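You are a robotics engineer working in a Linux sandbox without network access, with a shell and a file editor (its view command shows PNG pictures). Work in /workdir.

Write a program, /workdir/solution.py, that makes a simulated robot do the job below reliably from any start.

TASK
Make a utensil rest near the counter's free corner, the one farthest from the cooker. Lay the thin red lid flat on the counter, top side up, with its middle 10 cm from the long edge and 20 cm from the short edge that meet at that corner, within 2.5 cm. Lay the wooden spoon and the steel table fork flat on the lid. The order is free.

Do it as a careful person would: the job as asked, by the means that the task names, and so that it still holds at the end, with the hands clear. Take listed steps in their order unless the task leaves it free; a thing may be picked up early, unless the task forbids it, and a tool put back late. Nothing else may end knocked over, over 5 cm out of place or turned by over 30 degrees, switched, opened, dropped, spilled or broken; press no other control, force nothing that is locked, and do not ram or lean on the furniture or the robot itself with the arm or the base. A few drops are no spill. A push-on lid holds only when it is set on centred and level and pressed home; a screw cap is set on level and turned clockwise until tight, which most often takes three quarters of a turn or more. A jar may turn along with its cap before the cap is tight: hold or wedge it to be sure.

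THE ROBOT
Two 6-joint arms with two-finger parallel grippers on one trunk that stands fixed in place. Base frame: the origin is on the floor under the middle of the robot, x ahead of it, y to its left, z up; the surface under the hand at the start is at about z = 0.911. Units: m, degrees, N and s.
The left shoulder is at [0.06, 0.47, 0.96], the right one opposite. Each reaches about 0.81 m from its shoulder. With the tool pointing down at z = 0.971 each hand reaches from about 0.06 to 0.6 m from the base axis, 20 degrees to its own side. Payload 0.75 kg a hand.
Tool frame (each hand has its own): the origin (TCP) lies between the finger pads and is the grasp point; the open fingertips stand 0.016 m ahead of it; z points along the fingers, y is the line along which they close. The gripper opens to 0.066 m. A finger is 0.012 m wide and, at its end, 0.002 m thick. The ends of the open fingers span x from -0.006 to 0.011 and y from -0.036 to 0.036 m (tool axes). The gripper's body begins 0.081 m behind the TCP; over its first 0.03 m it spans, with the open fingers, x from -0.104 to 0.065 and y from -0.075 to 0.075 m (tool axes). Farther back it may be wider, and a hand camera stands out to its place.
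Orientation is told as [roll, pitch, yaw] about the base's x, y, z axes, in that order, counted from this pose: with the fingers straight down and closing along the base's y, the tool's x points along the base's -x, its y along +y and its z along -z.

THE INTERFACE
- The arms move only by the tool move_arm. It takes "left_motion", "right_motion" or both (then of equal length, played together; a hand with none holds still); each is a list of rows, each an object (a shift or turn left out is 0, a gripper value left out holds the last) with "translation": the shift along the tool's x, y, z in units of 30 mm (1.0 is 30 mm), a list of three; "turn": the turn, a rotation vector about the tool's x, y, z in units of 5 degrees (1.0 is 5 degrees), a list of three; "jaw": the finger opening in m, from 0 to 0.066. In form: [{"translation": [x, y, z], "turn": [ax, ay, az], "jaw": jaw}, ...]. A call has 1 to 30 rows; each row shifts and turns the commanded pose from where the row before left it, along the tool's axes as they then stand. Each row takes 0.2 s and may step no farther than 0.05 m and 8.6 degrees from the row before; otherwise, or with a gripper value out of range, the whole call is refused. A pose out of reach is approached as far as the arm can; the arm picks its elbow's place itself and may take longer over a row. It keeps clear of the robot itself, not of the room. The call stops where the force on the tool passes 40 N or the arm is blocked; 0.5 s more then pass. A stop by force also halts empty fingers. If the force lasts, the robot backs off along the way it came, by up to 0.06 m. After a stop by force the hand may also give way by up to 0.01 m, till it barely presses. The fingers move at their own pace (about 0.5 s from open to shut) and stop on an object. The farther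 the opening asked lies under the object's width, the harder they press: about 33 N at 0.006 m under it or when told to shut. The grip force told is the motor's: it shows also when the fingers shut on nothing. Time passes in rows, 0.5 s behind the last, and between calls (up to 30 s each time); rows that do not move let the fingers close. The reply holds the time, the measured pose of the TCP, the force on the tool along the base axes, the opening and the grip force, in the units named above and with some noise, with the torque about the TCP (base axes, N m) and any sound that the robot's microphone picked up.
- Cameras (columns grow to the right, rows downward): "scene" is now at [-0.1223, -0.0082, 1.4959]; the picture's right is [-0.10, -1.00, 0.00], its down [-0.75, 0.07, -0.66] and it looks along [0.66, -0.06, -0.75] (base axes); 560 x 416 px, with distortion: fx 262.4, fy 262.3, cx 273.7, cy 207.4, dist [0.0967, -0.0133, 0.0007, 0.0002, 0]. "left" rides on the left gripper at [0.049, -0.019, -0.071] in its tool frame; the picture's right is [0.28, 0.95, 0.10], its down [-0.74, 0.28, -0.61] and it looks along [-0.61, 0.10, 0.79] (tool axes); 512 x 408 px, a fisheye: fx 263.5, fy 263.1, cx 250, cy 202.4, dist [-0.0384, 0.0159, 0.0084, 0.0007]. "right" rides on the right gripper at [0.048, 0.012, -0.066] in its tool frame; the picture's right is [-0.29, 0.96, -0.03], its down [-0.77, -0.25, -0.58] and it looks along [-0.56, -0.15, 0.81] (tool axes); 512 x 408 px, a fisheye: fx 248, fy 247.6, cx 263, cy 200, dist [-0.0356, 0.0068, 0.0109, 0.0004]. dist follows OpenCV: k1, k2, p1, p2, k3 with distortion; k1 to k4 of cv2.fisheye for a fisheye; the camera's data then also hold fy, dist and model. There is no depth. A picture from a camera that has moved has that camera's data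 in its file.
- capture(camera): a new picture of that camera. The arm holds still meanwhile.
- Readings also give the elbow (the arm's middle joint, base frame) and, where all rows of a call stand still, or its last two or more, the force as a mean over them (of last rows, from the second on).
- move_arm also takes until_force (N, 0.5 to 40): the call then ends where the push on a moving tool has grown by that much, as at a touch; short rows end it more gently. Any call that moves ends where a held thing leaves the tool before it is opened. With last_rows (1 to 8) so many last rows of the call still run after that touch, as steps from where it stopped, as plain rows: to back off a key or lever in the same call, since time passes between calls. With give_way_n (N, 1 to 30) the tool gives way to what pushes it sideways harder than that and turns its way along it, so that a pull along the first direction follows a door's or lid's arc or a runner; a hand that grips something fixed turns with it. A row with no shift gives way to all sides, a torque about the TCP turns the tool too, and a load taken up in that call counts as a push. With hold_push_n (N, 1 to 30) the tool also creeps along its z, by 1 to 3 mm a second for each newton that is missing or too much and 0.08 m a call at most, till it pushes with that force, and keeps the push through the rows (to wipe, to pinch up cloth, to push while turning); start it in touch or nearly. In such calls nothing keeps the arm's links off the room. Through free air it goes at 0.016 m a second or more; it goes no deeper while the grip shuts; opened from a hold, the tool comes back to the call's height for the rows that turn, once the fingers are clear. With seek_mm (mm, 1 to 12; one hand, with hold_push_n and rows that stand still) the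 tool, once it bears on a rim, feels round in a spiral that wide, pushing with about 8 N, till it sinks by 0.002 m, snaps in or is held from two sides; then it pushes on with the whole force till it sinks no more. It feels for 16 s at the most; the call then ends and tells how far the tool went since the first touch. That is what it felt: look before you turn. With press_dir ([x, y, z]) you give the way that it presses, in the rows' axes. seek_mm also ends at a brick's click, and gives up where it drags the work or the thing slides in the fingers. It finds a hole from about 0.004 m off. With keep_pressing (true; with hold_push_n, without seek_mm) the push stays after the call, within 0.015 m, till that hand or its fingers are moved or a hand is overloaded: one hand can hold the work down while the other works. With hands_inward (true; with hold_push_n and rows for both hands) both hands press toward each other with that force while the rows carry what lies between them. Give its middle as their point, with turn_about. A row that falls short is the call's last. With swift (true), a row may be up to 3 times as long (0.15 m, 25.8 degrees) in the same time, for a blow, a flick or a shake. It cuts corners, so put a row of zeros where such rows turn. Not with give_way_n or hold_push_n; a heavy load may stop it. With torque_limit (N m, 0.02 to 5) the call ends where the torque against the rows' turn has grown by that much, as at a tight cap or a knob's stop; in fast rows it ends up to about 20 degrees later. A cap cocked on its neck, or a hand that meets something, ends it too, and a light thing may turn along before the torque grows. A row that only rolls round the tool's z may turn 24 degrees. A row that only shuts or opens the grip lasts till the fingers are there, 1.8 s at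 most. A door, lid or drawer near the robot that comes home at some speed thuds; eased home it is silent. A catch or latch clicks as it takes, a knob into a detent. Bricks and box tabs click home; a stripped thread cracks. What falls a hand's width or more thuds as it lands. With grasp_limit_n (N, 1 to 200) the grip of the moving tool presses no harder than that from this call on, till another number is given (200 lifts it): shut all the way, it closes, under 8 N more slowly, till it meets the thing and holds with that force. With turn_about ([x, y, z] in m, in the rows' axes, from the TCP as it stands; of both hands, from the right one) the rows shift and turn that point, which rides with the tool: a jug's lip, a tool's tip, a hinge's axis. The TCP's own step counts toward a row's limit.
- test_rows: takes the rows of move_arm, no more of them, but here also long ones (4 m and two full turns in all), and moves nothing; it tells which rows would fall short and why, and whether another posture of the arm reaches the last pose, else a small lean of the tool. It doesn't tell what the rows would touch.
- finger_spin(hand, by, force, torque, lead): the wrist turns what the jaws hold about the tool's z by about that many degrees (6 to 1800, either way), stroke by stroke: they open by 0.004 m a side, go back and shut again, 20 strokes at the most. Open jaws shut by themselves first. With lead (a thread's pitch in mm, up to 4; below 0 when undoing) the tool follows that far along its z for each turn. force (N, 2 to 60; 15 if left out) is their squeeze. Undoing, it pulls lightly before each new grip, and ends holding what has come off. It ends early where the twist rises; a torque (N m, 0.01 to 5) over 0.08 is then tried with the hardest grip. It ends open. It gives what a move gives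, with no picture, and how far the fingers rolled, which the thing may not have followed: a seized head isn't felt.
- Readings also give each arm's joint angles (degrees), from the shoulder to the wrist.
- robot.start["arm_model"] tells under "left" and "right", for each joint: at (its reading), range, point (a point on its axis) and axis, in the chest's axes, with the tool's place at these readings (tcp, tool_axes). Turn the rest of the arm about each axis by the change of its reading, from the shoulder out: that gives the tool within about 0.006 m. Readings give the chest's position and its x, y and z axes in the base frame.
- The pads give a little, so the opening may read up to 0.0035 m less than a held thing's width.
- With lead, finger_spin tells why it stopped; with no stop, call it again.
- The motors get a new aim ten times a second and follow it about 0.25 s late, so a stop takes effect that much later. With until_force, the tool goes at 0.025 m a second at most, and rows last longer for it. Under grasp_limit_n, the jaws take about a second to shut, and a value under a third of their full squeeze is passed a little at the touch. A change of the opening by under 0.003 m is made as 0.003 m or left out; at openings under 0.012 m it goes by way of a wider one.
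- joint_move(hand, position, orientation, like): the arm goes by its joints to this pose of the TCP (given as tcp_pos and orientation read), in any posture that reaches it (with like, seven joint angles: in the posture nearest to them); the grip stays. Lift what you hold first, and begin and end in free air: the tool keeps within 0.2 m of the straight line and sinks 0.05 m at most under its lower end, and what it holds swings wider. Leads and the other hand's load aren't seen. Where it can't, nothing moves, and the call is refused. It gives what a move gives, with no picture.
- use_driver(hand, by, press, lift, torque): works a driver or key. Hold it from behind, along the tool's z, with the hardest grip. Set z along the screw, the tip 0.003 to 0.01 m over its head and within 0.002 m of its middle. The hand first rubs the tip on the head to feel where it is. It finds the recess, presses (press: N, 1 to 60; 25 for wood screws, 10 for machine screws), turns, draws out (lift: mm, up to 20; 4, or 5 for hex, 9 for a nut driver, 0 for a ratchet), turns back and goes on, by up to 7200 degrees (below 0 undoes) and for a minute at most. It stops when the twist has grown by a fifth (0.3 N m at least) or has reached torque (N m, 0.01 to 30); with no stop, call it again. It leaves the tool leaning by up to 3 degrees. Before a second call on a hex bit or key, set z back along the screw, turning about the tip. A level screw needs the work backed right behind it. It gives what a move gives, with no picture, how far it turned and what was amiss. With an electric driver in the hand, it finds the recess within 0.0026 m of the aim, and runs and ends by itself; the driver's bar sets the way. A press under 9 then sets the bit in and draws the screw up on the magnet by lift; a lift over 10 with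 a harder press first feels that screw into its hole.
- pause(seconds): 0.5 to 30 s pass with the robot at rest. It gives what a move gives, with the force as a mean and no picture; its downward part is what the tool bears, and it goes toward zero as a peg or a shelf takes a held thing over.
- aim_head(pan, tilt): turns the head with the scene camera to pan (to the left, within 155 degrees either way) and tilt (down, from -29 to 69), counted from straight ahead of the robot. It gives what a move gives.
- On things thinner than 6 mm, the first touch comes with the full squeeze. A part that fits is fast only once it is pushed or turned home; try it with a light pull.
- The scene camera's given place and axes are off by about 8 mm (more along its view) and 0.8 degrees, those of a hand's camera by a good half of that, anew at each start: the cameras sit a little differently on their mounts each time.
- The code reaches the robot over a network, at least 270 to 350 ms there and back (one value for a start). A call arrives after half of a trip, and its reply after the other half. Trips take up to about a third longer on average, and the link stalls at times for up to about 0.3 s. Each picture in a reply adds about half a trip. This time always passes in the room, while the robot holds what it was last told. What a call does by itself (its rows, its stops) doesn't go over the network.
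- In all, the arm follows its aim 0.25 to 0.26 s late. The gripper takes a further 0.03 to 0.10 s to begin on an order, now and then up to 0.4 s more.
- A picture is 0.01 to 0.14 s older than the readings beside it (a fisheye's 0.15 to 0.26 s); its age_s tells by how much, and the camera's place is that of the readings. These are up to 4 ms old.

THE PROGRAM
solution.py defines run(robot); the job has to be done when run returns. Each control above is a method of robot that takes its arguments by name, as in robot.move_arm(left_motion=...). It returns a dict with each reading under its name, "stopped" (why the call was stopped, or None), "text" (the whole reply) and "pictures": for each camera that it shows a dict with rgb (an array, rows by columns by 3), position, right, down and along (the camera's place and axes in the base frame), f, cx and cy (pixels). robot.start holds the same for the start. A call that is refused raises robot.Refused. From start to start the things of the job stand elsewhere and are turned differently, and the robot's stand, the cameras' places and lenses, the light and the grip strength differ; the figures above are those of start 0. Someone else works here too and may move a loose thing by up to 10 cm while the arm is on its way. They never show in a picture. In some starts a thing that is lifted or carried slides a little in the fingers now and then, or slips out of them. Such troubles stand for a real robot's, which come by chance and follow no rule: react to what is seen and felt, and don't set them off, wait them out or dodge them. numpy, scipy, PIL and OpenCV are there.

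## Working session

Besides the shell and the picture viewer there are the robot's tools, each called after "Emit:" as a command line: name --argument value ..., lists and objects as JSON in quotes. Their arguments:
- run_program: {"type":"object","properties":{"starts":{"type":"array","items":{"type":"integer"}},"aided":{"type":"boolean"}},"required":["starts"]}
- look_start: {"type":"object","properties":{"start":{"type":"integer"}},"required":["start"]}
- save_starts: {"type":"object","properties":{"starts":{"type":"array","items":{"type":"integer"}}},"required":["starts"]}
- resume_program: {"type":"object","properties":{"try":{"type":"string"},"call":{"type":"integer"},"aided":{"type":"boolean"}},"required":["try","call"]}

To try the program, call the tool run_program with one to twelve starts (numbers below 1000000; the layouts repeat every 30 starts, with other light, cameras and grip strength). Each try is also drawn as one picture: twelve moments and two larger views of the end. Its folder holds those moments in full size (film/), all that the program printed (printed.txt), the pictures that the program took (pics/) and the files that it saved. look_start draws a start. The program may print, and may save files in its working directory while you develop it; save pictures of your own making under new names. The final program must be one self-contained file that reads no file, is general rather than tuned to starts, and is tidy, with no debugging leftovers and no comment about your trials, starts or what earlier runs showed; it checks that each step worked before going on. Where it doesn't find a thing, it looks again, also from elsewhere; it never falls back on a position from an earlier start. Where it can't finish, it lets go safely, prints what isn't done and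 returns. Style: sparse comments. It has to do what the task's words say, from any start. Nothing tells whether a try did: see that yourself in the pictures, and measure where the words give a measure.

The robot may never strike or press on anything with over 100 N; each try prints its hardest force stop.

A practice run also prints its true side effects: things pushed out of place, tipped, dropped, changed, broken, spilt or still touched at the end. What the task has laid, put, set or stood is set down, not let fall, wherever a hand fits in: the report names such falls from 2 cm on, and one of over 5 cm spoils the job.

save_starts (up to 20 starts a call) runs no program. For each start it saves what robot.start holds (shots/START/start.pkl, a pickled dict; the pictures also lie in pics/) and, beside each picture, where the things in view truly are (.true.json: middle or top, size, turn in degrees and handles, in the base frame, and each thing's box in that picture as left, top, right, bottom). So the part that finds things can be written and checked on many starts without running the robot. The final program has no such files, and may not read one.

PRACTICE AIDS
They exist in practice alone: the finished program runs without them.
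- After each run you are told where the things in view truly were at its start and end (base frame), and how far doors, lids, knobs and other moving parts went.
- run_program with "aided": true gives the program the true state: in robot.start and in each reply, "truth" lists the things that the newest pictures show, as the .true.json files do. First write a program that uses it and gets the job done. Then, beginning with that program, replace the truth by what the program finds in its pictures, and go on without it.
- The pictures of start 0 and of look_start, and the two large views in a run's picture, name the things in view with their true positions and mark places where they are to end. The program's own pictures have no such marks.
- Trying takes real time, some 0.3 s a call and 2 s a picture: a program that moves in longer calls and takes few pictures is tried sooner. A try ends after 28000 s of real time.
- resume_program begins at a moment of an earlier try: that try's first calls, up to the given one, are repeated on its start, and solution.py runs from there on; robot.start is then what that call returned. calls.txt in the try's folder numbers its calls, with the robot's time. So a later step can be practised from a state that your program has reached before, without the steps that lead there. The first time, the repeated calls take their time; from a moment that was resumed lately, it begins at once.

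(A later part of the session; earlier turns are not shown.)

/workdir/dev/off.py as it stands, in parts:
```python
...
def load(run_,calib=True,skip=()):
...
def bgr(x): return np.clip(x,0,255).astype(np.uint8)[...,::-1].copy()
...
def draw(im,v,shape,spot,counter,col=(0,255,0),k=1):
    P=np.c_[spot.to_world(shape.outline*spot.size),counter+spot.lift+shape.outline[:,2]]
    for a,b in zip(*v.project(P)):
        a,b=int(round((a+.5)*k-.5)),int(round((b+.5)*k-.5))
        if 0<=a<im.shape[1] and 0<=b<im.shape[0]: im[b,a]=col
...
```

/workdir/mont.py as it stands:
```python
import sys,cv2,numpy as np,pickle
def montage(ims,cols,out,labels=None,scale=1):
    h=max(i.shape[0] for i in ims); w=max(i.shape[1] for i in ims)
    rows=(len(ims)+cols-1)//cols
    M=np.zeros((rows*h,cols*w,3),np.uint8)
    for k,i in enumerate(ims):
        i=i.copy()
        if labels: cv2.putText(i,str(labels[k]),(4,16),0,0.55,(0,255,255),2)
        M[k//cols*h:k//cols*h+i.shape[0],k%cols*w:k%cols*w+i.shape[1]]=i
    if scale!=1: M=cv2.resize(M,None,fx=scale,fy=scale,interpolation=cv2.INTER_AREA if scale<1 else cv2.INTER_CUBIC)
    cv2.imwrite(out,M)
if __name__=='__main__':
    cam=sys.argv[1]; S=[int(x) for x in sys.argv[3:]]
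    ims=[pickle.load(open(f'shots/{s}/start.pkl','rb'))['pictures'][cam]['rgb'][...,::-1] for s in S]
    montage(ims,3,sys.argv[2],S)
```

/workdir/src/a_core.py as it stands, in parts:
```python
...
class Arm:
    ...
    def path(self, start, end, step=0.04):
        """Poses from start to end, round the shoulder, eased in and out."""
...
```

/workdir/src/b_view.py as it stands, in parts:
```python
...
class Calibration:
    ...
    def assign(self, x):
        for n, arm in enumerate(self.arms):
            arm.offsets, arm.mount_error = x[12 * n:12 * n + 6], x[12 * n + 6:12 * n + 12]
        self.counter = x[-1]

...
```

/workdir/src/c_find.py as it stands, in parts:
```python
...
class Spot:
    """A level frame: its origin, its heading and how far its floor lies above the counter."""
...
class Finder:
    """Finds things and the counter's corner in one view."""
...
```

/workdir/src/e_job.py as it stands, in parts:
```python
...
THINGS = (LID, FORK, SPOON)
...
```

```bash
cd /workdir && cut -c1-190 runs/014_start0/dbg.txt
```

```text
[0] == search lid
[0] == survey
[1]   trace t=1 left [0.2615 0.1267 1.1221] err [-0.9  1.7  2.1] [-0.2 -0.2  0. ] F [-11.2, 16.7, -14.7] gap 0.0661 slack 20
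[2]   trace t=8 left [0.0488 0.8495 1.1261] err [ -0.   -0.3 -13.9] [-2.1 -0.6 -0.2] F [1.0, -8.2, -11.5] gap 0.0661 slack 17
[3]   trace t=9 right [ 0.3142 -0.1621  1.1188] err [-0.3 -0.6 -1.2] [-0.2  0.1 -0. ] F [-4.6, -7.4, -10.6] gap 0.0661 slack 20
[4]   trace t=16 right [ 0.0496 -0.8517  1.1271] err [  0.8  -1.9 -12.9] [ 2.  -0.7  0.3] F [-0.2, -19.5, 8.5] gap 0.0661 slack 17
    corner (0.274,0.351,-86° l0.0 s0.62)
    [6] find lid half (0.28, 0.46) (0.424,-0.196,93° l0.0 s0.82) seen 1.00 size 1.00 next [0.26, 0.05] err [-6. 10.] -1° tilt 0 z [0.921, 0.938]
    [6] find spoon half (0.28, 0.46) (0.526,-0.096,-75° l0.0 s0.68) seen 1.00 size 1.01 next [0.4, 0.34] err [-2. 11.] -1° tilt 0 z [0.911, 0.927]
    [6] find spoon half (0.28, 0.46) (0.498,-0.091,-75° l0.025 s0.68) seen 1.00 size 0.97 next [0.4, 0.28] err [-14. -15.] -1° tilt 0 z [0.911, 0.927]
    [6] find lid half 0.04 (0.424,-0.196,93° l0.0 s0.82) seen 1.00 size 1.00 next [] err [-6. 10.] -1° tilt 0 z [0.921, 0.938]
    [6] find spoon half 0.04 (0.526,-0.096,-75° l0.0 s0.68) seen 1.00 size 1.01 next [] err [-2. 11.] -1° tilt 0 z [0.911, 0.927]
[6] == search spoon
[6] == search fork
    [6] find fork half (0.28, 0.46) (0.492,-0.032,108° l0.0 s0.57) seen 1.00 size 0.88 next [0.54, 0.54] err [-226.  -75.] 42° tilt 0 z [0.911, 0.933]
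[7]   trace t=25 left [0.3749 0.2946 1.1181] err [ 1.   0.6 -1.9] [-0.4  0.6 -0.2] F [17.4, -9.7, 10.9] gap 0.0661 slack 22
[7] == calibrate left 
[8]   trace t=29 left [0.4069 0.1557 1.052 ] err [-1.5  1.1  2. ] [-0.4 -0.1  0.2] F [-12.9, 11.9, -6.0] gap 0.0661 slack 27
[10]   trace t=33 left [0.4074 0.1546 1.0524] err [-1.   0.   2.4] [-0.7 -0.2 -0.4] F [-6.7, 4.9, -3.9] gap 0.0661 slack 27
[12]   trace t=38 left [0.4658 0.1017 1.0558] err [-1.8  0.8  5.8] [-0.7 -0.4 -0.1] F [-2.3, 3.7, 1.9] gap 0.0661 slack 30
  cal left [ 0.   0.1 -0.3  0.2 -1.6 -1.5] [4.  3.  1.1] [-0.3 -0.2 -0.1] z 0.9133 pairs 3 n 155 med 0.29 in 0.99
[14]   trace t=42 left [0.4957 0.2456 1.0754] err [-1.1 -1.4 -4. ] [-0.4  0.5 -0.3] F [19.7, -10.3, 6.2] gap 0.0661 slack 31
    [15] find fork half 0.16 (0.522,0.207,66° l0.0 s0.52) seen 1.00 size 1.04 next [0.12, 0.11] err [ 5. -5.] -0° tilt 0 z [0.911, 0.933]
    [6] find fork half 0.04 (0.514,0.193,68° l0.0 s0.51) seen 1.00 size 0.88 next [] err [-11.  -3.] 2° tilt 0 z [0.911, 0.933]
[15] == advance lid
  plan lid [] cost 3.39 right ([0.045, 0.044], [-0.59, 0.0, -0.81]) -> (0.388,0.159,-106° l0.0 s0.00) GOAL 0.0s
[15] == inspect right
[16]   trace t=44 left [0.4164 0.2877 1.1166] err [ 0.7  0.5 -3.4] [-0.7  0.3 -0.2] F [19.2, -9.3, 9.2] gap 0.0661 slack 20
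[17]   trace t=50 left [0.0519 0.8496 1.1228] err [  3.1  -0.2 -17.2] [-2.5 -0.4 -0.8] F [1.3, -7.2, -11.8] gap 0.0661 slack 17
[18]   trace t=57 right [ 0.2086 -0.1402  1.121 ] err [3.2 0.5 1. ] [-0.1 -0.5 -0.5] F [7.5, 17.1, 11.0] gap 0.0661 slack 22
[18] == calibrate right 
[19]   trace t=62 right [ 0.4895 -0.2863  1.0531] err [-3.1  0.3  3.1] [ 0.5 -0.2  0.1] F [-21.7, -8.2, -8.6] gap 0.0661 slack 27
[21]   trace t=66 right [ 0.4927 -0.2865  1.0543] err [0.1 0.1 4.3] [ 0.6 -0.4 -0.6] F [-11.3, -4.0, -4.0] gap 0.0661 slack 27
[23]   trace t=71 right [ 0.5647 -0.257   1.0541] err [-1.6 -1.6  4.1] [ 0.4  0.2 -0.5] F [-22.2, -8.7, -8.9] gap 0.0661 slack 29
  cal left [-0.7 -0.3 -0.1 -0.2 -1.4 -1.4] [4.3 2.8 0.6] [-0.3 -0.2 -0.1]  cal right [-1.3  0.2 -0.3  2.4  2.  -1.1] [-3.3 -5.9  0.4] [ 0.1 -0.6 -0. ] z 0.916 pairs 10 n 376 med 0.38 in 0.99
[25]   trace t=76 right [0.3298 0.0943 1.1083] err [ 4.  -1.3  4.6] [-0.1 -0.7 -0.4] F [-11.1, -25.4, -11.6] gap 0.0661 slack 16
    corner (0.271,0.341,-88° l0.0 s0.44)
  done [] lid at [0.5408 0.1385]
  plan lid [] cost 2.37 right ([0.025, 0.044], [-0.59, 0.0, -0.81]) -> (0.376,0.143,-108° l0.0 s0.00) GOAL 0.0s
[26] == locate right lid
[27]   trace t=84 right [ 0.4122 -0.2075  1.0925] err [ 1.4  1.2 -0.6] [ 0.1 -0.   0.2] F [18.9, 15.4, 11.0] gap 0.0661 slack 24
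    [28] find spoon half 0.035 (0.511,-0.110,-75° l0.0 s0.43) seen 0.60 size 1.00 next [] err [ 7. -7.] -1° tilt 0 z [0.911, 0.927]
    [28] find fork half 0.035 (0.478,0.159,44° l0.0 s0.09) seen 0.28 size 1.04 next [0.09] err [-57.  15.] -22° tilt 0 z [0.911, 0.933]
    [28] find lid half 0.14 (0.409,-0.208,93° l0.0 s0.89) seen 1.00 size 1.02 next [0.22, 0.2] err [ 5. -5.] -1° tilt 0 z [0.921, 0.938]
  plan lid [] cost 2.17 right ([0.024, -0.044], [-0.5, 0.0, -0.87]) -> (0.376,0.143,-108° l0.0 s0.00) GOAL 0.0s
[28] == pick right lid 
[29]   trace t=88 right [ 0.4528 -0.1819  1.0018] err [ 1.  -0.4  6.8] [ 0.6 -0.3 -0.1] F [-18.6, -22.5, -7.5] gap 0.0661 slack 11
    [30] find lid half 0.02 (0.409,-0.210,93° l0.0 s0.65) seen 0.81 size 1.04 next [] err [ 6. -5.] -1° tilt 0 z [0.921, 0.938]
[31]   trace t=91 right [ 0.4536 -0.1819  0.9743] err [ 1.7  1.5 -0.7] [-0.1 -0.1 -0.1] F [24.7, 26.0, 4.2] gap 0.05 slack 15
[32]   settle t=92 right [ 0.4514 -0.1834  0.9758] err [-0.5 -0.   0.9] [ 0.1 -0.  -0.1] F [19.1, 20.4, 3.1] gap 0.05 slack 15
[33]   trace t=94 right [ 0.4517 -0.1829  0.9599] err [-0.1  0.6  2. ] [ 0.3 -0.  -0.1] F [21.4, 23.8, 3.9] gap 0.05 slack 18
[34]   press t=97 right [ 0.4518 -0.1827  0.9553] err [-0.1  0.7 -2.6] [ 0.8 -0.8  0.2] F [18.2, 21.7, 11.8] gap 0.05 slack 20
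[35]   press t=99 right [ 0.4523 -0.183   0.9553] err [ 0.5 -0.3 -0. ] [-0.  -0.3 -0.1] F [19.4, 21.3, 11.5] gap 0.0109 slack 21
[36]   trace t=101 right [ 0.452  -0.1829  0.9837] err [-0.3  0.1  6.5] [0.2 0.2 0.3] F [-2.8, -3.3, -9.9] gap 0.0109 slack 16
[38]   settle t=103 right [ 0.4521 -0.183   0.9789] err [-0.1 -0.   1.6] [ 0.  -0.  -0.1] F [20.1, 21.8, 5.2] gap 0.0109 slack 17
  cal left [-1.   0.2 -1.1 -0.2 -1.  -1.4] [4.5 2.8 1.4] [-0.3 -0.2 -0.1]  cal right [-1.7 -0.6  0.5  2.2  2.3 -1.1] [-2.5 -5.9  1.2] [ 0.  -0.6 -0. ] z 0.9151 pairs 16 n 544 med 0.39 in 0.9
[38] == place right lid  
[39]   trace t=109 right [0.3295 0.1322 0.9759] err [ 2.5 -2.4  3. ] [-0.4 -0.6 -0.5] F [8.2, 17.6, 7.0] gap 0.0109 slack 7
[40]   trace t=110 right [0.3288 0.1327 0.971 ] err [ 1.9 -1.9  4. ] [-0.5 -0.5 -0.2] F [9.6, 22.6, 5.8] gap 0.0109 slack 8
[43]   settle t=114 right [0.3256 0.1338 0.96  ] err [-1.4 -0.8 -6.9] [-0.4  0.5 -0.2] F [0.7, 1.7, -5.4] gap 0.0109 slack 10
[44]   trace t=116 right [0.3262 0.1345 0.9562] err [-0.7 -0.1  1.3] [ 0.3  0.2 -0.2] F [14.8, 34.9, 6.3] gap 0.0109 slack 12
[44] == let_go right
[45]   grip t=118 right [0.3261 0.1338 0.9541] err [-0.8 -0.8 -0.8] [ 0.1  0.2 -0.3] F [14.6, 33.3, 4.9] gap 0.0266 slack 13
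[46]   trace t=120 right [0.3194 0.1198 1.0006] err [ -2.7  -0.6 -10.4] [-1.   0.5  0.2] F [-0.9, -2.5, -9.4] gap 0.0266 slack 9
[46] == inspect right
[47]   trace t=123 right [0.289  0.0873 1.0896] err [ 1.   0.3 -8.9] [-0.7  0.3 -0.2] F [0.4, -1.7, -9.4] gap 0.0658 slack 9
    corner (0.268,0.336,-87° l0.0 s0.58)
    [48] find lid half 0.12 (0.379,0.138,72° l0.0 s0.75) seen 0.92 size 1.01 next [0.07, 0.05] err [-6. -3.] -1° tilt 0 z [0.921, 0.938]
  done ['lid'] lid at [0.2046 0.0996]
[48] == advance fork
  plan fork [] cost 0.01 left ([-0.015, 0.0], [0.0, 0.0, -1.0]) -> (0.393,0.133,72° l0.025 s0.00) GOAL 0.0s
[48] == inspect left
[49]   trace t=127 right [ 0.2098 -0.0977  1.1188] err [-1.6  2.1 -1.2] [ 0.2 -0.1  0.1] F [7.5, 18.9, 9.5] gap 0.0658 slack 22
[50]   trace t=134 right [ 0.0475 -0.8524  1.125 ] err [ -1.3  -2.6 -15. ] [ 2.1 -0.3  0. ] F [0.4, -18.4, 9.4] gap 0.0658 slack 20
[51]   trace t=140 left [0.3245 0.2296 1.1184] err [-2.   1.6 -1.6] [-0.3  0.2 -0.3] F [13.8, -10.3, 9.7] gap 0.0661 slack 22
[52]   trace t=142 left [0.3289 0.223  1.1323] err [-4.1  2.1 -1.3] [-0.3  0.  -0.5] F [-11.8, 11.0, -14.3] gap 0.0661 slack 19
    corner (0.267,0.336,-87° l0.0 s0.68)
    [53] find lid half 0.12 (0.379,0.137,72° l0.0 s0.69) seen 0.90 size 1.02 next [0.2, 0.09] err [-7. -3.] -1° tilt 0 z [0.921, 0.938]
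  done ['lid'] lid at [0.2054 0.1002]
  plan fork [] cost 0.01 left ([-0.015, 0.0], [0.0, 0.0, -1.0]) -> (0.392,0.132,72° l0.025 s0.00) GOAL 0.0s
[53] == locate left fork
[54]   trace t=146 left [0.4903 0.2438 1.0826] err [-4.9 -0.5  0.1] [-0.4  0.4 -0.4] F [-15.9, 7.0, -8.1] gap 0.0661 slack 31
    [55] find spoon half 0.035 (0.509,-0.098,-75° l0.0 s0.55) seen 0.76 size 0.94 next [0.2, 0.2] err [-5. -6.] -1° tilt 0 z [0.911, 0.927]
    [55] find fork half 0.14 (0.519,0.199,65° l0.0 s0.52) seen 1.00 size 1.06 next [0.09, 0.08] err [-4. -6.] -1° tilt 0 z [0.911, 0.933]
    [55] find fork half 0.14 (0.509,0.206,65° l0.025 s0.52) seen 1.00 size 0.94 next [0.11, 0.1] err [-2.  6.] -1° tilt 0 z [0.911, 0.933]
  plan fork [] cost 0.01 left ([-0.015, 0.0], [0.0, 0.0, -1.0]) -> (0.392,0.132,72° l0.025 s0.00) GOAL 0.0s
[55] == pick left fork 
[56]   trace t=151 left [0.5105 0.1851 0.976 ] err [-2.2 -0.4  3.7] [-0.6 -0.1 -0.1] F [-17.1, 11.5, -3.6] gap 0.0661 slack 20
    [57] find fork half 0.02 (0.516,0.193,65° l0.0 s0.14) seen 0.79 size 1.02 next [] err [-10.  -6.] -1° tilt 0 z [0.911, 0.933]
  TROUBLE in pick the fork has moved
  cal left [-1.1  0.4 -1.6 -0.1 -0.6 -1.5] [4.5 2.9 1. ] [-0.3 -0.3 -0.1]  cal right [-1.7 -0.5  0.2  2.1  2.6 -1.1] [-2.5 -6.   1. ] [ 0.  -0.6 -0. ] z 0.9163 pairs 28 n 803 med 0.51 in 0.9
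[57] == let_go left
[58]   grip t=153 left [0.5105 0.1851 0.976 ] err [-2.2 -0.4  3.7] [-0.6 -0.1 -0.1] F [-17.3, 11.2, -3.8] gap 0.0661 slack 20
[59]   trace t=155 left [0.5086 0.1861 1.0359] err [-4.   0.5  3.6] [-0.7 -0.2 -0.3] F [-29.3, 17.1, -12.9] gap 0.0661 slack 3
  TROUBLE in advance the fork has moved
[59] == advance fork
  plan fork [] cost 0.01 left ([-0.015, 0.0], [0.0, 0.0, -1.0]) -> (0.392,0.132,72° l0.025 s0.00) GOAL 0.0s
[59] == locate left fork
[60] STOPPED stopped in row 4 (left hand): the force on the tool passed its limit at 40 N (the readings are from after the stop); the commanded pose is now the measured one
[60]   trace t=157 left [0.5087 0.1906 1.036 ] err [0. 0. 0.] [0. 0. 0.] F [-28.4, 16.6, -14.8] gap 0.0661 slack 7
  TROUBLE in locate the left arm stopped: stopped in row 4 (left hand): the force on the tool passed its limit at 40 N (the readings are from after the stop); the commanded pose is now the m
  TROUBLE in advance the left arm stopped: stopped in row 4 (left hand): the force on the tool passed its limit at 40 N (the readings are from after the stop); the commanded pose is now the 
[60] == advance fork
  plan fork [] cost 0.01 left ([-0.015, 0.0], [0.0, 0.0, -1.0]) -> (0.392,0.132,72° l0.025 s0.00) GOAL 0.0s
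[60] == locate left fork
[61]   trace t=160 left [0.4945 0.2336 1.0794] err [ 1.3 -3.  -2.9] [ 0.1  0.3 -0.8] F [17.7, -9.5, 6.0] gap 0.0661 slack 28
    [62] find spoon half 0.035 (0.508,-0.097,-75° l0.0 s0.51) seen 0.67 size 0.94 next [] err [-6. -6.] -1° tilt 0 z [0.911, 0.927]
    [62] find fork half 0.14 (0.516,0.196,65° l0.0 s0.52) seen 1.00 size 1.01 next [0.09, 0.08] err [-8. -4.] -1° tilt 0 z [0.911, 0.933]
    [62] find fork half 0.14 (0.499,0.191,66° l0.025 s0.39) seen 1.00 size 1.01 next [0.09, 0.08] err [-19.   9.] -0° tilt 0 z [0.911, 0.933]
  plan fork [] cost 0.01 left ([-0.015, 0.0], [0.0, 0.0, -1.0]) -> (0.392,0.132,72° l0.025 s0.00) GOAL 0.0s
[62] == pick left fork 
[63]   trace t=165 left [0.5095 0.1817 0.9748] err [ 0.  -0.7  4. ] [-0.1 -0.2 -0.5] F [-26.8, 16.0, -8.2] gap 0.0661 slack 20
    [64] find fork half 0.02 (0.517,0.197,65° l0.0 s0.57) seen 0.94 size 1.02 next [] err [-6. -6.] -1° tilt 0 z [0.911, 0.933]
[65]   trace t=168 left [0.5111 0.1812 0.9581] err [ 0.1 -2.1  7.4] [-0.3 -0.4 -0.5] F [5.1, -3.5, 7.2] gap 0.0301 slack 23
[67]   settle t=170 left [0.5114 0.1834 0.9496] err [ 0.4  0.1 -1.2] [-0.   0.  -0.1] F [5.4, -3.8, 7.5] gap 0.0301 slack 24
[68]   trace t=172 left [0.5117 0.1836 0.9334] err [ 0.7  0.3 -0.3] [-0.  0.  0.] F [5.3, -4.2, 7.6] gap 0.0301 slack 27
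[69]   press t=175 left [0.5122 0.1837 0.9295] err [ 1.2  0.4 -4.3] [-0.2 -0.2  0. ] F [16.7, -10.6, 19.4] gap 0.0308 slack 28
[70]   grip t=177 left [0.511  0.1841 0.9295] err [-1.1  0.2  0.2] [-0.  0.  0.] F [0.2, -0.4, 12.7] gap 0.0073 slack 28
[71]   trace t=178 left [0.5125 0.1851 0.9503] err [ 0.4  1.2 -0.9] [0.3 0.4 0.1] F [-14.1, 7.5, -8.9] gap 0.0073 slack 24
  cal left [-1.1  0.1 -0.7 -0.  -1.2 -1.5] [4.5 3.  1.1] [-0.2 -0.2 -0.1]  cal right [-1.6 -0.5  0.5  2.2  2.3 -1.1] [-2.4 -5.9  1.3] [ 0.  -0.6 -0. ] z 0.9141 pairs 31 n 986 med 0.56 in 0.9
[71] == place left fork  
[72]   trace t=181 left [0.39   0.1196 0.9666] err [ 2.7  1.5 -6.4] [1.  0.8 0.2] F [19.6, -18.7, 2.1] gap 0.0073 slack 38
    [73] find lid half 0.03 (0.372,0.119,72° l0.0 s0.32) seen 0.48 size 1.03 next [] err [-25.  -1.] -1° tilt 0 z [0.921, 0.938]
[74]   trace t=183 left [0.3898 0.1202 0.96  ] err [ 2.5  2.1 -7.1] [0.9 0.6 0.2] F [15.5, -15.5, 3.6] gap 0.0073 slack 40
[76]   settle t=186 left [0.387  0.1178 0.9663] err [-0.3 -0.3 -0.8] [-0.1  0.1  0.1] F [17.5, -17.1, 2.3] gap 0.0073 slack 40
[77]   trace t=188 left [0.3871 0.1168 0.9604] err [-0.2 -1.2  5.3] [-0.4 -0.5  0.1] F [9.3, -7.9, 4.8] gap 0.0073 slack 42
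[78]   settle t=189 left [0.3869 0.1173 0.9588] err [-0.4 -0.7  3.8] [-0.3 -0.4  0.1] F [4.7, -6.0, 5.4] gap 0.0073 slack 42
[78] == let_go left
[79]   grip t=192 left [0.3869 0.1173 0.9588] err [-0.4 -0.7  3.8] [-0.3 -0.4  0.1] F [4.1, -4.7, 2.7] gap 0.0231 slack 42
[80]   trace t=193 left [0.3861 0.1183 1.0122] err [-1.2  0.3 -2.9] [ 0.3  0.2 -0.3] F [-1.3, 1.0, -9.6] gap 0.0231 slack 31
[80] == inspect left
[81]   trace t=197 left [0.3299 0.22   1.1334] err [-1.6 -0.9  0.2] [-0.2 -0.1 -0. ] F [7.1, -6.9, 0.1] gap 0.0655 slack 18
    corner (0.267,0.336,-86° l0.0 s0.68)
    [82] find lid half 0.12 (0.378,0.138,72° l0.0 s0.64) seen 0.90 size 1.01 next [0.22, 0.21] err [-6. -3.] -1° tilt 0 z [0.921, 0.938]
    [82] find fork half 0.12 (0.403,0.130,73° l0.0 s0.76) seen 0.97 size 1.02 next [0.24, 0.21] err [ -2. -16.] 0° tilt 5 z [0.933, 0.961]
    [82] find fork half 0.12 (0.392,0.136,73° l0.025 s0.76) seen 0.97 size 0.93 next [0.2, 0.18] err [ 1. -3.] 0° tilt 5 z [0.933, 0.961]
  done ['lid', 'fork'] lid at [0.2046 0.0984] fork [  2. -14.] 1°
[82] == advance spoon
  plan spoon [] cost 0.75 right ([0.043, -0.0], [-0.41, 0.0, -0.91]) -> (0.357,0.134,-108° l0.025 s0.00) GOAL 0.0s
[82] == inspect right
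[83]   trace t=200 left [0.3298 0.2201 1.1342] err [-1.9 -0.6  0.1] [-0.   0.  -0.1] F [6.3, -7.6, 1.5] gap 0.0655 slack 18
[84]   trace t=206 left [0.0491 0.8508 1.1286] err [  0.3   1.  -11.4] [-1.9 -1.  -0.2] F [0.7, -5.4, -0.2] gap 0.0655 slack 16
[85]   trace t=213 right [ 0.2054 -0.1452  1.1209] err [ 0.5 -4.6  0.9] [ 1.   0.2 -0.3] F [8.0, 17.6, 11.7] gap 0.0658 slack 26
[86]   trace t=216 right [0.2876 0.0793 1.1054] err [-1.  -6.2  7.4] [ 0.9  0.  -0.3] F [-10.5, -27.2, -13.1] gap 0.0658 slack 12
    corner (0.268,0.336,-87° l0.0 s0.57)
    [87] find lid half 0.12 (0.379,0.138,72° l0.0 s0.68) seen 0.94 size 1.01 next [0.17, 0.14] err [-6. -3.] -1° tilt 0 z [0.921, 0.938]
    [87] find fork half 0.12 (0.413,0.147,73° l0.0 s0.74) seen 1.00 size 1.01 next [0.17, 0.15] err [ 18. -20.] 0° tilt 5 z [0.933, 0.961]
    [87] find fork half 0.12 (0.392,0.136,73° l0.025 s0.63) seen 1.00 size 0.89 next [0.15, 0.15] err [ 1. -4.] 0° tilt 5 z [0.933, 0.961]
  done ['lid', 'fork'] lid at [0.2046 0.0986] fork [  3. -14.] 1°
  plan spoon [] cost 0.75 right ([0.043, -0.0], [-0.41, 0.0, -0.91]) -> (0.357,0.134,-108° l0.025 s0.00) GOAL 0.0s
[87] == locate right spoon
[88]   trace t=223 right [ 0.4713 -0.1243  1.0844] err [-2.  -0.8 -2.7] [ 0.8  0.8 -0.1] F [20.6, 19.4, 9.3] gap 0.0658 slack 26
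    [89] find spoon half 0.14 (0.512,-0.109,-75° l0.0 s0.87) seen 1.00 size 1.00 next [0.41, 0.18] err [ 6. -6.] -1° tilt 0 z [0.911, 0.927]
  plan spoon [] cost 0.75 right ([0.043, -0.0], [-0.41, 0.0, -0.91]) -> (0.357,0.134,-108° l0.025 s0.00) GOAL 0.0s
[89] == pick right spoon 
[90]   trace t=228 right [ 0.5201 -0.1518  0.9759] err [-2.8 -1.5  4.3] [1.2 0.2 0.4] F [-10.6, -4.7, 0.2] gap 0.0658 slack 21
    [91] find spoon half 0.02 (0.514,-0.115,-75° l0.0 s0.56) seen 0.80 size 0.94 next [] err [13. -5.] -1° tilt 0 z [0.911, 0.927]
[92]   trace t=230 right [ 0.5239 -0.1545  0.9574] err [-2.   1.9  5.8] [ 1.4 -0.   0.1] F [6.0, 3.6, 6.5] gap 0.0318 slack 24
[95]   settle t=234 right [ 0.5266 -0.1572  0.9541] err [ 0.7 -0.8  2.5] [-0.2  0.2 -0.2] F [-26.8, -14.3, -6.1] gap 0.0318 slack 22
[96]   trace t=236 right [ 0.5273 -0.1562  0.9369] err [1.5 0.3 2.3] [-0.2 -0.2 -0.2] F [11.4, 5.9, 5.7] gap 0.0318 slack 25
[97]   press t=239 right [ 0.5277 -0.1564  0.9317] err [ 1.8  0.  -2.9] [-0.1 -0.4 -0.2] F [7.1, 2.0, 8.7] gap 0.0322 slack 26
[98]   grip t=240 right [ 0.5265 -0.1565  0.9315] err [-1.1 -0.1 -0.1] [-0.1  0.3  0.1] F [-18.1, -9.6, 0.5] gap 0.0095 slack 26
[99]   trace t=242 right [ 0.5275 -0.156   0.9633] err [-0.1  0.4  9.7] [-0.3  0.1  0.1] F [-12.5, -7.0, -8.3] gap 0.0095 slack 20
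[102]   settle t=246 right [ 0.5259 -0.1567  0.9489] err [-1.7 -0.4 -4.7] [-0.4  0.6  0.3] F [23.2, 11.7, -0.7] gap 0.0095 slack 23
  cal left [-1.2  0.2 -0.8 -0.  -1.1 -1.5] [4.4 3.1 1. ] [-0.2 -0.2 -0.1]  cal right [-1.6 -0.5  0.5  2.2  2.3 -1.1] [-2.3 -6.   1.4] [-0.  -0.6 -0. ] z 0.9144 pairs 45 n 1310 med 0.53 in 0.
[102] == place right spoon  
[103]   trace t=250 right [0.3433 0.0907 0.9929] err [-0.4 -2.3  3. ] [-0.1 -0.6  0.2] F [4.8, 8.5, 6.7] gap 0.0095 slack 10
    [104] find lid half 0.03 (0.379,0.141,72° l0.0 s0.30) seen 0.58 size 1.03 next [] err [-2. -3.] -1° tilt 0 z [0.921, 0.938]
[105]   trace t=253 right [0.3442 0.091  0.9625] err [ 0.5 -2.  -6. ] [-0.7 -0.4 -0.1] F [16.2, 31.9, 5.6] gap 0.0095 slack 16
[108]   settle t=257 right [0.3423 0.0936 0.9712] err [-1.4  0.6  2.8] [ 0.2 -0.   0.5] F [-2.1, -3.0, -3.7] gap 0.0095 slack 14
[109]   trace t=259 right [0.3437 0.0957 0.9592] err [-0.   2.7  2.8] [ 0.9 -0.   0.4] F [14.1, 29.8, 8.6] gap 0.0095 slack 17
[110]   settle t=260 right [0.344  0.0951 0.959 ] err [0.3 2.2 2.6] [ 0.9 -0.2 -0. ] F [10.7, 22.5, 5.3] gap 0.0095 slack 17
[110] == let_go right
[111]   grip t=262 right [0.3447 0.0942 0.9589] err [1.  1.3 2.5] [ 0.6 -0.3  0. ] F [9.0, 18.4, 2.5] gap 0.0255 slack 17
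[112]   trace t=264 right [0.34   0.0813 1.0019] err [  0.1  -0.  -11.9] [-1.   0.6  0.2] F [-2.0, -2.0, -10.3] gap 0.0255 slack 11
[112] == inspect right
[113]   trace t=267 right [0.2925 0.0849 1.0895] err [ 3.2 -0.2 -8.2] [-0.8  0.3 -0.1] F [4.6, 10.3, -0.7] gap 0.0655 slack 10
    corner (0.268,0.338,-87° l0.0 s0.57)
    [114] find lid half 0.12 (0.378,0.137,72° l0.0 s0.46) seen 0.93 size 1.01 next [0.19, 0.17] err [-6. -4.] -1° tilt 0 z [0.921, 0.938]
    [114] find fork half 0.12 (0.412,0.144,73° l0.0 s0.69) seen 0.98 size 1.02 next [0.47, 0.3] err [ 16. -20.] -0° tilt 5 z [0.933, 0.961]
    [114] find fork half 0.12 (0.391,0.134,73° l0.025 s0.66) seen 0.98 size 0.90 next [0.38, 0.15] err [ 0. -3.] 0° tilt 5 z [0.933, 0.961]
    [114] find spoon half 0.12 (0.375,0.150,-108° l0.0 s0.69) seen 1.00 size 1.12 next [0.43, 0.15] err [-7. 16.] -1° tilt 1 z [0.937, 0.954]
    [114] find spoon half 0.12 (0.359,0.142,-108° l0.025 s0.74) seen 1.00 size 1.01 next [0.42, 0.27] err [6. 4.] -1° tilt 1 z [0.937, 0.954]
  done ['lid', 'spoon', 'fork'] lid at [0.2062 0.0982] fork [  1. -14.] 2° spoon [-2. 20.] -180°
[115]   trace t=271 right [ 0.2143 -0.0992  1.1173] err [ 1.6  1.2 -2.7] [ 0.1  0.  -0. ] F [7.0, 19.7, 9.0] gap 0.0655 slack 23
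[116]   trace t=278 right [ 0.049  -0.8513  1.127 ] err [  0.2  -1.5 -13. ] [ 2.1 -0.2  0.1] F [1.6, -20.5, 12.0] gap 0.0655 slack 19
```

View /workdir/runs/014_start0/film.png

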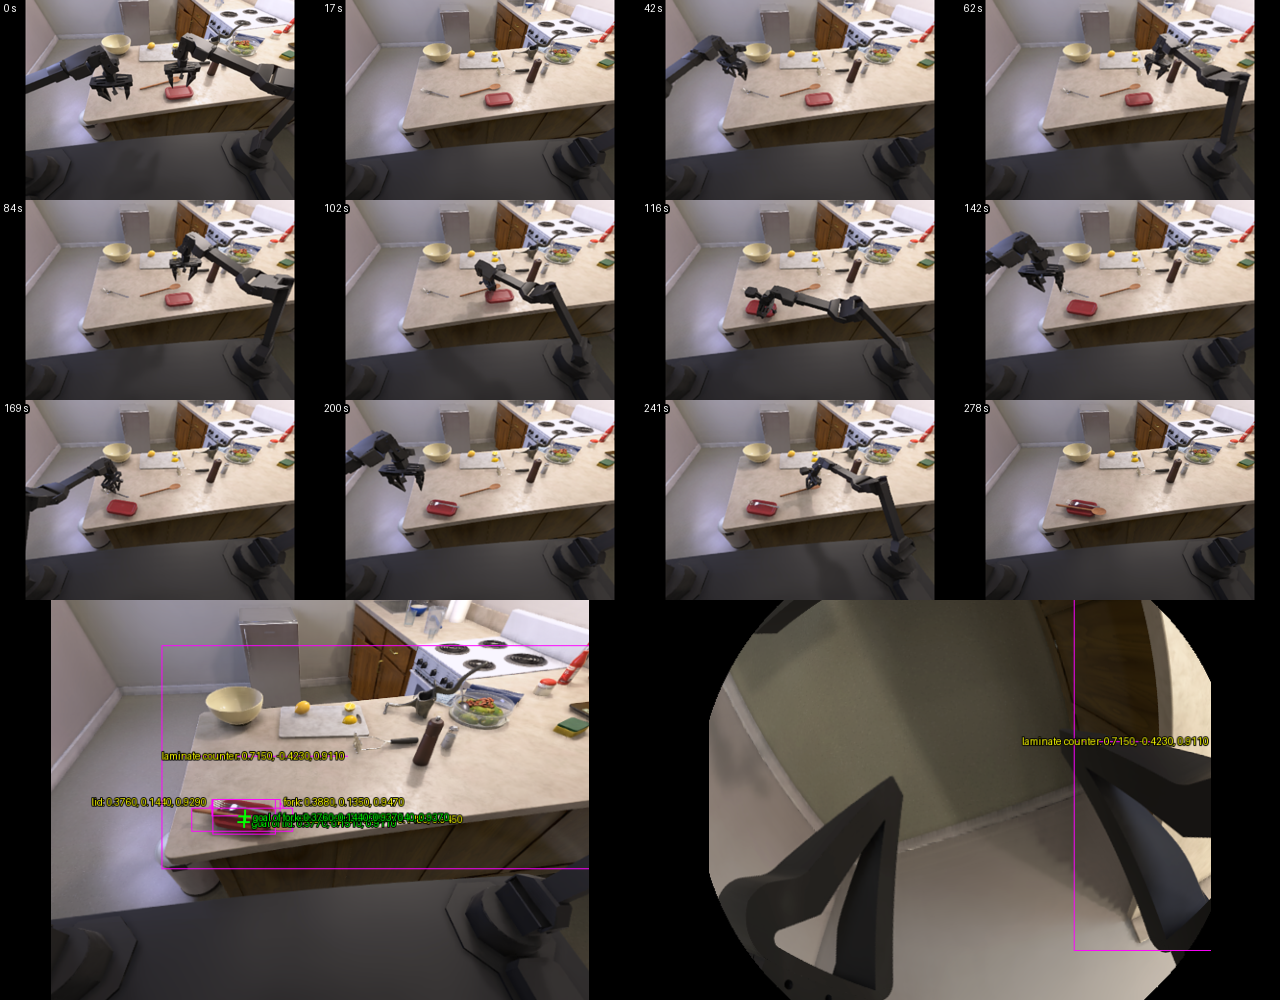

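```bash
cd /workdir && cat > dev/f1.py <<'EOF'
import pickle,glob,numpy as np
D=[]
for f in glob.glob('/workdir/runs/01*/log.pkl'):
    L=pickle.load(open(f,'rb'))
    for n,k,r in L:
        if n=='move_arm':
            s='left' if 'left_motion' in k else 'right'
            D.append((r[s+'_joint angles'][3],np.linalg.norm(r[s+'_force']),bool(r['stopped'])))
            if r['stopped']: print(f[14:27],r[s+'_joint angles'],r['stopped'][:90])
D=np.array(D)
for a,b in((0,15),(15,20),(20,25),(25,30),(30,35),(35,40),(40,50),(50,60),(60,80),(80,140)):
    m=(D[:,0]>=a)&(D[:,0]<b)
    if m.any(): print(a,b,m.sum(),np.round(np.percentile(D[m,1],[50,90,100])))
L=pickle.load(open('/workdir/runs/014_start0/log.pkl','rb'))
print(L[60][2]['text'])
for i in list(range(39,46))+list(range(92,97))+list(range(99,103)): print(i,L[i][2]['right_joint angles'],L[i][2]['right_tcp_pos'],np.round(np.sum([r.get('translation',[0,0,0]) for r in L[i][1]['right_motion']],0)*30,1))
EOF
python3 dev/f1.py
cat > dev/v1.py <<'EOF'
exec(open('/workdir/dev/off.py').read())
# usage: v1.py run:i,i,i run:i ...   draws logged finds
ims=[];lab=[]
for a in sys.argv[1:]:
    run_,ii=a.split(':'); run_=os.path.basename(glob.glob(f'/workdir/runs/{run_}')[0]); arms,cal,V=load(run_,False); L=pickle.load(open(f'/workdir/runs/{run_}/log.pkl','rb'))
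    for i in map(int,ii.split(',')):
        v=[v for v in V if v.i==i][0]; im=bgr(v.rgb); t=''
        for name,c,half,lift,yaw,F,x in L[i][1].get('finds',[]):
            cal.assign(x); sh={s.name:s for s in THINGS}[name]; xy,y,sz,sc=F[0]
            if sc>0.13: draw(im,v,sh,Spot(xy,y,lift,sz),cal.counter,(0,255,0) if not lift else (255,255,0)); t+=f' {name[0]}{sc:.2f}'
        if v.arm:
            h=Finder(v,cal.counter).hidden; im[h^ndi.binary_erosion(h)]=(255,0,255)
        ims.append(im); lab.append(f'{run_[9:]}:{i}'+t)
montage(ims,3,'/workdir/v/a.png',lab)
EOF
grep -n "find\|TROUBLE\|done" runs/014_start73/dbg.txt | cut -c1-150 | head -60
```

```text
014_start0/lo [30.6, 38.8, 0.0, 36.7, 0.4, 105.1, -78.6] stopped in row 4 (left hand): the force on the tool passed its limit at 40 N (the readings
15 20 1 [12. 12. 12.]
25 30 1 [30. 30. 30.]
30 35 7 [29. 36. 37.]
35 40 45 [27. 32. 36.]
40 50 86 [23. 32. 38.]
50 60 119 [18. 28. 33.]
60 80 217 [18. 24. 30.]
80 140 348 [12. 16. 20.]
clock: 156.7
left_tcp_pos: [0.5092, 0.2027, 1.0315]
left_orientation: [-0.7, -0.3, -109.3]
left_force: [-28.4, 16.6, -14.8]
left_torque: [-0.21, -0.31, 0.03]
left_finger_gap: 0.0661
left_gripper_force: 0.0
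left_joint angles: [30.6, 38.8, 0.0, 36.7, 0.4, 105.1, -78.6]
left_elbow: [0.2622, 0.351, 1.156]
right_tcp_pos: [0.051, -0.863, 1.1242]
right_orientation: [-1.9, -0.2, -91.6]
right_force: [-1.0, 8.0, -7.4]
right_torque: [-0.34, -0.05, 0.02]
right_finger_gap: 0.0658
right_gripper_force: 0.0
right_joint angles: [-90.3, 8.3, 0.0, 67.2, -2.0, 104.4, 0.7]
right_elbow: [0.0589, -0.5719, 1.248]
left joints allow a turn about the tool's z of: [90.0, -250.0]
chest position: [-0.0001, -0.0, 0.9601]
chest axes: [[1.0, 0.0, 0.0], [0.0, 1.0, 0.0], [0.0, 0.0, 1.0]]
head pan, tilt: [-5.5, 45.9]
stops so far: 1, the hardest at 40 N
stopped in row 4 (left hand): the force on the tool passed its limit at 40 N (the readings are from after the stop); the commanded pose is now the measured one
39 [66.9, 48.5, 0.0, 35.4, 0.3, 64.3, -5.3] [0.3213, 0.1448, 0.9765] [150.  246.  -39.9]
40 [66.9, 48.5, 0.0, 36.3, 0.6, 63.5, -5.7] [0.3206, 0.1453, 0.9715] [ 0.1  0.1 -0.1]
41 [66.9, 48.6, 0.0, 37.6, 0.9, 62.0, -5.8] [0.3194, 0.1469, 0.9644] [1.2 2.6 4. ]
42 [66.9, 48.6, 0.0, 37.9, 1.8, 61.7, -6.1] [0.3171, 0.1477, 0.9624] [-1.6  0.7 -2.6]
43 [66.9, 48.6, 0.0, 38.2, 1.5, 61.9, -5.7] [0.3173, 0.1463, 0.9604] [-2.6 -1.8 -4.3]
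44 [66.9, 48.0, 0.0, 40.3, 1.5, 59.6, -5.7] [0.3178, 0.147, 0.9567] [ 6.4  0.5 10.2]
45 [67.0, 47.8, 0.0, 40.9, 1.4, 59.3, -5.7] [0.3177, 0.1463, 0.9546] [0 0 0]
92 [27.3, 40.6, 0.0, 52.0, 22.8, 80.7, -80.9] [0.5263, -0.1435, 0.9526] [15.2  0.1 18.4]
93 [27.2, 41.3, 0.0, 52.1, 21.8, 80.5, -80.8] [0.5281, -0.147, 0.9439] [ 4.4 -1.2  4.4]
94 [27.2, 41.5, 0.0, 51.8, 21.7, 81.0, -80.6] [0.5277, -0.1474, 0.9429] [-2.5 -0.8 -2.2]
95 [27.4, 41.7, 0.0, 50.2, 21.4, 82.0, -79.9] [0.5291, -0.1461, 0.9494] [-3.2 -1.3 -3. ]
96 [27.5, 41.9, 0.0, 53.1, 21.4, 78.7, -81.2] [0.5297, -0.1452, 0.9322] [ 6.6  0.8 15.7]
99 [27.6, 41.7, 0.0, 48.4, 20.9, 83.3, -79.2] [0.5301, -0.1448, 0.9588] [-18.5  -5.2 -45.4]
100 [27.6, 41.8, 0.0, 49.5, 20.9, 81.6, -79.8] [0.5321, -0.1437, 0.9521] [4.1 0.4 8.8]
101 [27.5, 41.8, 0.0, 51.0, 21.5, 80.9, -80.4] [0.5293, -0.1445, 0.9445] [2.  2.4 2.3]
102 [27.5, 41.7, 0.0, 51.0, 21.2, 81.3, -80.3] [0.5284, -0.1457, 0.9443] [-0.8 -0.8 -4.6]
8:    [6] find lid half (0.28, 0.46) (0.335,-0.085,90° l0.0 s0.87) seen 1.00 size 0.98 next [0.23, 0.09] err [ 5. -3.] 1° tilt 0 z [0.921, 0.938]
9:    [6] find spoon half (0.28, 0.46) (0.594,0.264,-40° l0.0 s0.53) seen 1.00 size 0.90 next [0.44, 0.14] err [  2. -21.] 1° tilt 0 z [0.911, 0.927]
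10:    [6] find spoon half (0.28, 0.46) (0.562,0.255,-40° l0.025 s0.53) seen 1.00 size 0.88 next [0.44, 0.44] err [-17. -49.] 1° tilt 0 z [0.911, 0.92
11:    [6] find lid half 0.04 (0.336,-0.085,90° l0.0 s0.87) seen 1.00 size 0.99 next [] err [ 5. -2.] 1° tilt 0 z [0.921, 0.938]
13:    [6] find spoon half (0.28, 0.46) (0.594,0.264,-40° l0.0 s0.53) seen 1.00 size 0.90 next [0.44, 0.14] err [  2. -21.] 1° tilt 0 z [0.911, 0.927]
21:    [15] find spoon half 0.16 (0.599,0.284,-41° l0.0 s0.79) seen 1.00 size 1.00 next [0.44, 0.2] err [-8. -3.] 0° tilt 0 z [0.911, 0.927]
22:    [6] find spoon half 0.04 (0.594,0.264,-41° l0.0 s0.53) seen 1.00 size 0.90 next [] err [  1. -21.] 0° tilt 0 z [0.911, 0.927]
24:    [6] find fork half (0.28, 0.46) (0.597,-0.438,149° l0.0 s0.55) seen 1.00 size 0.88 next [0.54, 0.54] err [-612.  -37.] 53° tilt 0 z [0.911, 0.9
26:    [17] find fork half 0.16 (0.487,0.168,96° l0.0 s0.58) seen 1.00 size 1.01 next [0.21, 0.09] err [2. 8.] 0° tilt 0 z [0.911, 0.932]
27:    [6] find fork half 0.04 (0.482,0.153,100° l0.0 s0.42) seen 1.00 size 0.96 next [] err [-13.  16.] 4° tilt 0 z [0.911, 0.932]
33:  done [] lid at [0.5055 0.0488]
37:    [21] find spoon half 0.035 (0.564,0.249,-56° l0.0 s0.20) seen 0.00 size 1.00 next [0.2, 0.2] err [-11. -52.] -15° tilt 0 z [0.911, 0.927]
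38:    [21] find fork half 0.035 (0.453,0.132,93° l0.0 s0.06) seen 0.00 size 1.00 next [0.06, 0.06] err [-30.  46.] -3° tilt 0 z [0.911, 0.932]
39:    [21] find lid half 0.14 (0.331,-0.079,89° l0.0 s0.48) seen 0.62 size 1.03 next [0.31, 0.2] err [-1. -7.] 0° tilt 0 z [0.921, 0.938]
43:    [24] find lid half 0.02 (0.332,-0.075,93° l0.0 s0.23) seen 0.89 size 0.98 next [] err [-5. -6.] 4° tilt 0 z [0.921, 0.938]
44:  TROUBLE in pick the lid has moved
49:  TROUBLE in advance the lid has moved
54:    [29] find spoon half 0.035 (0.564,0.249,-56° l0.0 s0.20) seen 0.00 size 1.00 next [0.2, 0.2] err [-11. -52.] -15° tilt 0 z [0.911, 0.927]
55:    [29] find fork half 0.035 (0.453,0.132,90° l0.0 s0.06) seen 0.00 size 1.00 next [0.06, 0.06] err [-30.  46.] -6° tilt 0 z [0.911, 0.932]
56:    [29] find lid half 0.14 (0.330,-0.079,89° l0.0 s0.47) seen 0.62 size 1.04 next [0.2, 0.2] err [-1. -8.] 0° tilt 0 z [0.921, 0.938]
60:    [32] find lid half 0.02 (0.326,-0.077,96° l0.0 s0.19) seen 0.88 size 1.02 next [] err [ -2. -12.] 7° tilt 0 z [0.921, 0.938]
61:  TROUBLE in pick the lid has moved
66:  TROUBLE in advance the lid has moved
71:    [37] find spoon half 0.035 (0.564,0.249,-56° l0.0 s0.20) seen 0.00 size 1.00 next [0.2, 0.2] err [-11. -52.] -15° tilt 0 z [0.911, 0.927]
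72:    [37] find fork half 0.035 (0.453,0.132,87° l0.0 s0.06) seen 0.00 size 1.00 next [0.06, 0.06] err [-30.  46.] -9° tilt 0 z [0.911, 0.932]
73:    [37] find lid half 0.14 (0.331,-0.079,90° l0.0 s0.47) seen 0.62 size 1.04 next [0.31, 0.2] err [-1. -7.] 1° tilt 0 z [0.921, 0.938]
77:    [40] find lid half 0.02 (0.331,-0.079,89° l0.0 s0.43) seen 0.88 size 1.02 next [] err [-1. -7.] 0° tilt 0 z [0.921, 0.938]
97:    [57] find lid half 0.12 (0.389,0.219,110° l0.0 s0.67) seen 0.87 size 1.01 next [0.2, 0.19] err [5. 6.] -0° tilt 0 z [0.921, 0.938]
98:  done ['lid'] lid at [0.2011 0.0997]
103:    [59] find spoon half 0.035 (0.593,0.285,-41° l0.0 s0.52) seen 0.83 size 1.05 next [] err [-13.  -6.] 0° tilt 0 z [0.911, 0.927]
104:    [59] find fork half 0.14 (0.487,0.168,97° l0.0 s0.56) seen 1.00 size 1.01 next [0.17, 0.08] err [2. 8.] 1° tilt 0 z [0.911, 0.932]
105:    [59] find fork half 0.14 (0.476,0.170,97° l0.025 s0.55) seen 1.00 size 0.89 next [0.08, 0.07] err [ 5. 20.] 1° tilt 0 z [0.911, 0.932]
109:    [61] find fork half 0.02 (0.489,0.168,96° l0.0 s0.51) seen 0.83 size 1.04 next [] err [2. 7.] 0° tilt 0 z [0.911, 0.932]
110:    [61] find fork half 0.02 (0.486,0.177,96° l0.025 s0.35) seen 0.82 size 0.88 next [] err [11.  9.] 0° tilt 0 z [0.911, 0.932]
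120:    [69] find lid half 0.03 (0.389,0.217,110° l0.0 s0.42) seen 0.53 size 1.03 next [] err [4. 7.] -0° tilt 0 z [0.921, 0.938]
131:    [79] find lid half 0.12 (0.389,0.219,110° l0.0 s0.62) seen 0.88 size 1.01 next [0.2, 0.15] err [5. 7.] -0° tilt 0 z [0.921, 0.938]
132:    [79] find fork half 0.12 (0.408,0.228,109° l0.0 s0.67) seen 0.93 size 0.98 next [0.15, 0.13] err [ 7. -1.] -1° tilt 3 z [0.936, 0.96]
133:    [79] find fork half 0.12 (0.397,0.235,109° l0.025 s0.67) seen 0.94 size 0.89 next [0.15, 0.14] err [17.  6.] -1° tilt 3 z [0.936, 0.96]
134:  done ['lid', 'fork'] lid at [0.2006 0.1004] fork [ 12. -13.] -1°
139:    [81] find spoon half 0.14 (0.597,0.283,-41° l0.0 s0.80) seen 1.00 size 1.00 next [0.44, 0.2] err [-8. -5.] 0° tilt 0 z [0.911, 0.927]
140:    [81] find spoon half 0.14 (0.587,0.279,-40° l0.025 s0.81) seen 1.00 size 0.89 next [0.42, 0.2] err [-14. -15.] 1° tilt 0 z [0.911, 0.927]
144:    [83] find spoon half 0.02 (0.606,0.277,-40° l0.0 s0.54) seen 0.84 size 0.90 next [] err [ 2. -4.] 1° tilt 0 z [0.911, 0.927]
155:    [96] find lid half 0.03 (0.389,0.220,110° l0.0 s0.43) seen 0.63 size 1.03 next [0.1] err [7. 6.] 0° tilt 0 z [0.921, 0.938]
166:    [106] find lid half 0.12 (0.390,0.218,110° l0.0 s0.52) seen 0.87 size 1.01 next [0.2, 0.16] err [4. 6.] -0° tilt 0 z [0.921, 0.938]
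167:    [106] find fork half 0.12 (0.408,0.229,110° l0.0 s0.63) seen 0.88 size 0.98 next [0.16, 0.14] err [ 8. -2.] 0° tilt 3 z [0.935, 0.96]
168:    [106] find fork half 0.12 (0.398,0.235,110° l0.025 s0.63) seen 0.88 size 0.89 next [0.16, 0.14] err [17.  6.] 0° tilt 3 z [0.935, 0.96]
169:    [106] find spoon half 0.12 (0.382,0.202,-70° l0.0 s0.70) seen 0.90 size 1.09 next [0.43, 0.16] err [ 7. -2.] 0° tilt 1 z [0.937, 0.954]
170:    [106] find spoon half 0.12 (0.373,0.211,-70° l0.025 s0.70) seen 0.90 size 0.99 next [0.22, 0.16] err [-4. -7.] 0° tilt 1 z [0.937, 0.954]
171:  done ['lid', 'spoon', 'fork'] lid at [0.2014 0.101 ] fork [ 13. -13.] 0° spoon [-2. 18.] -180°
```

```bash
cd /workdir && python3 dev/v1.py 014_start73:21,24,83 014_start0:57,73,104,114,91,82
```

```text
(no output)
```

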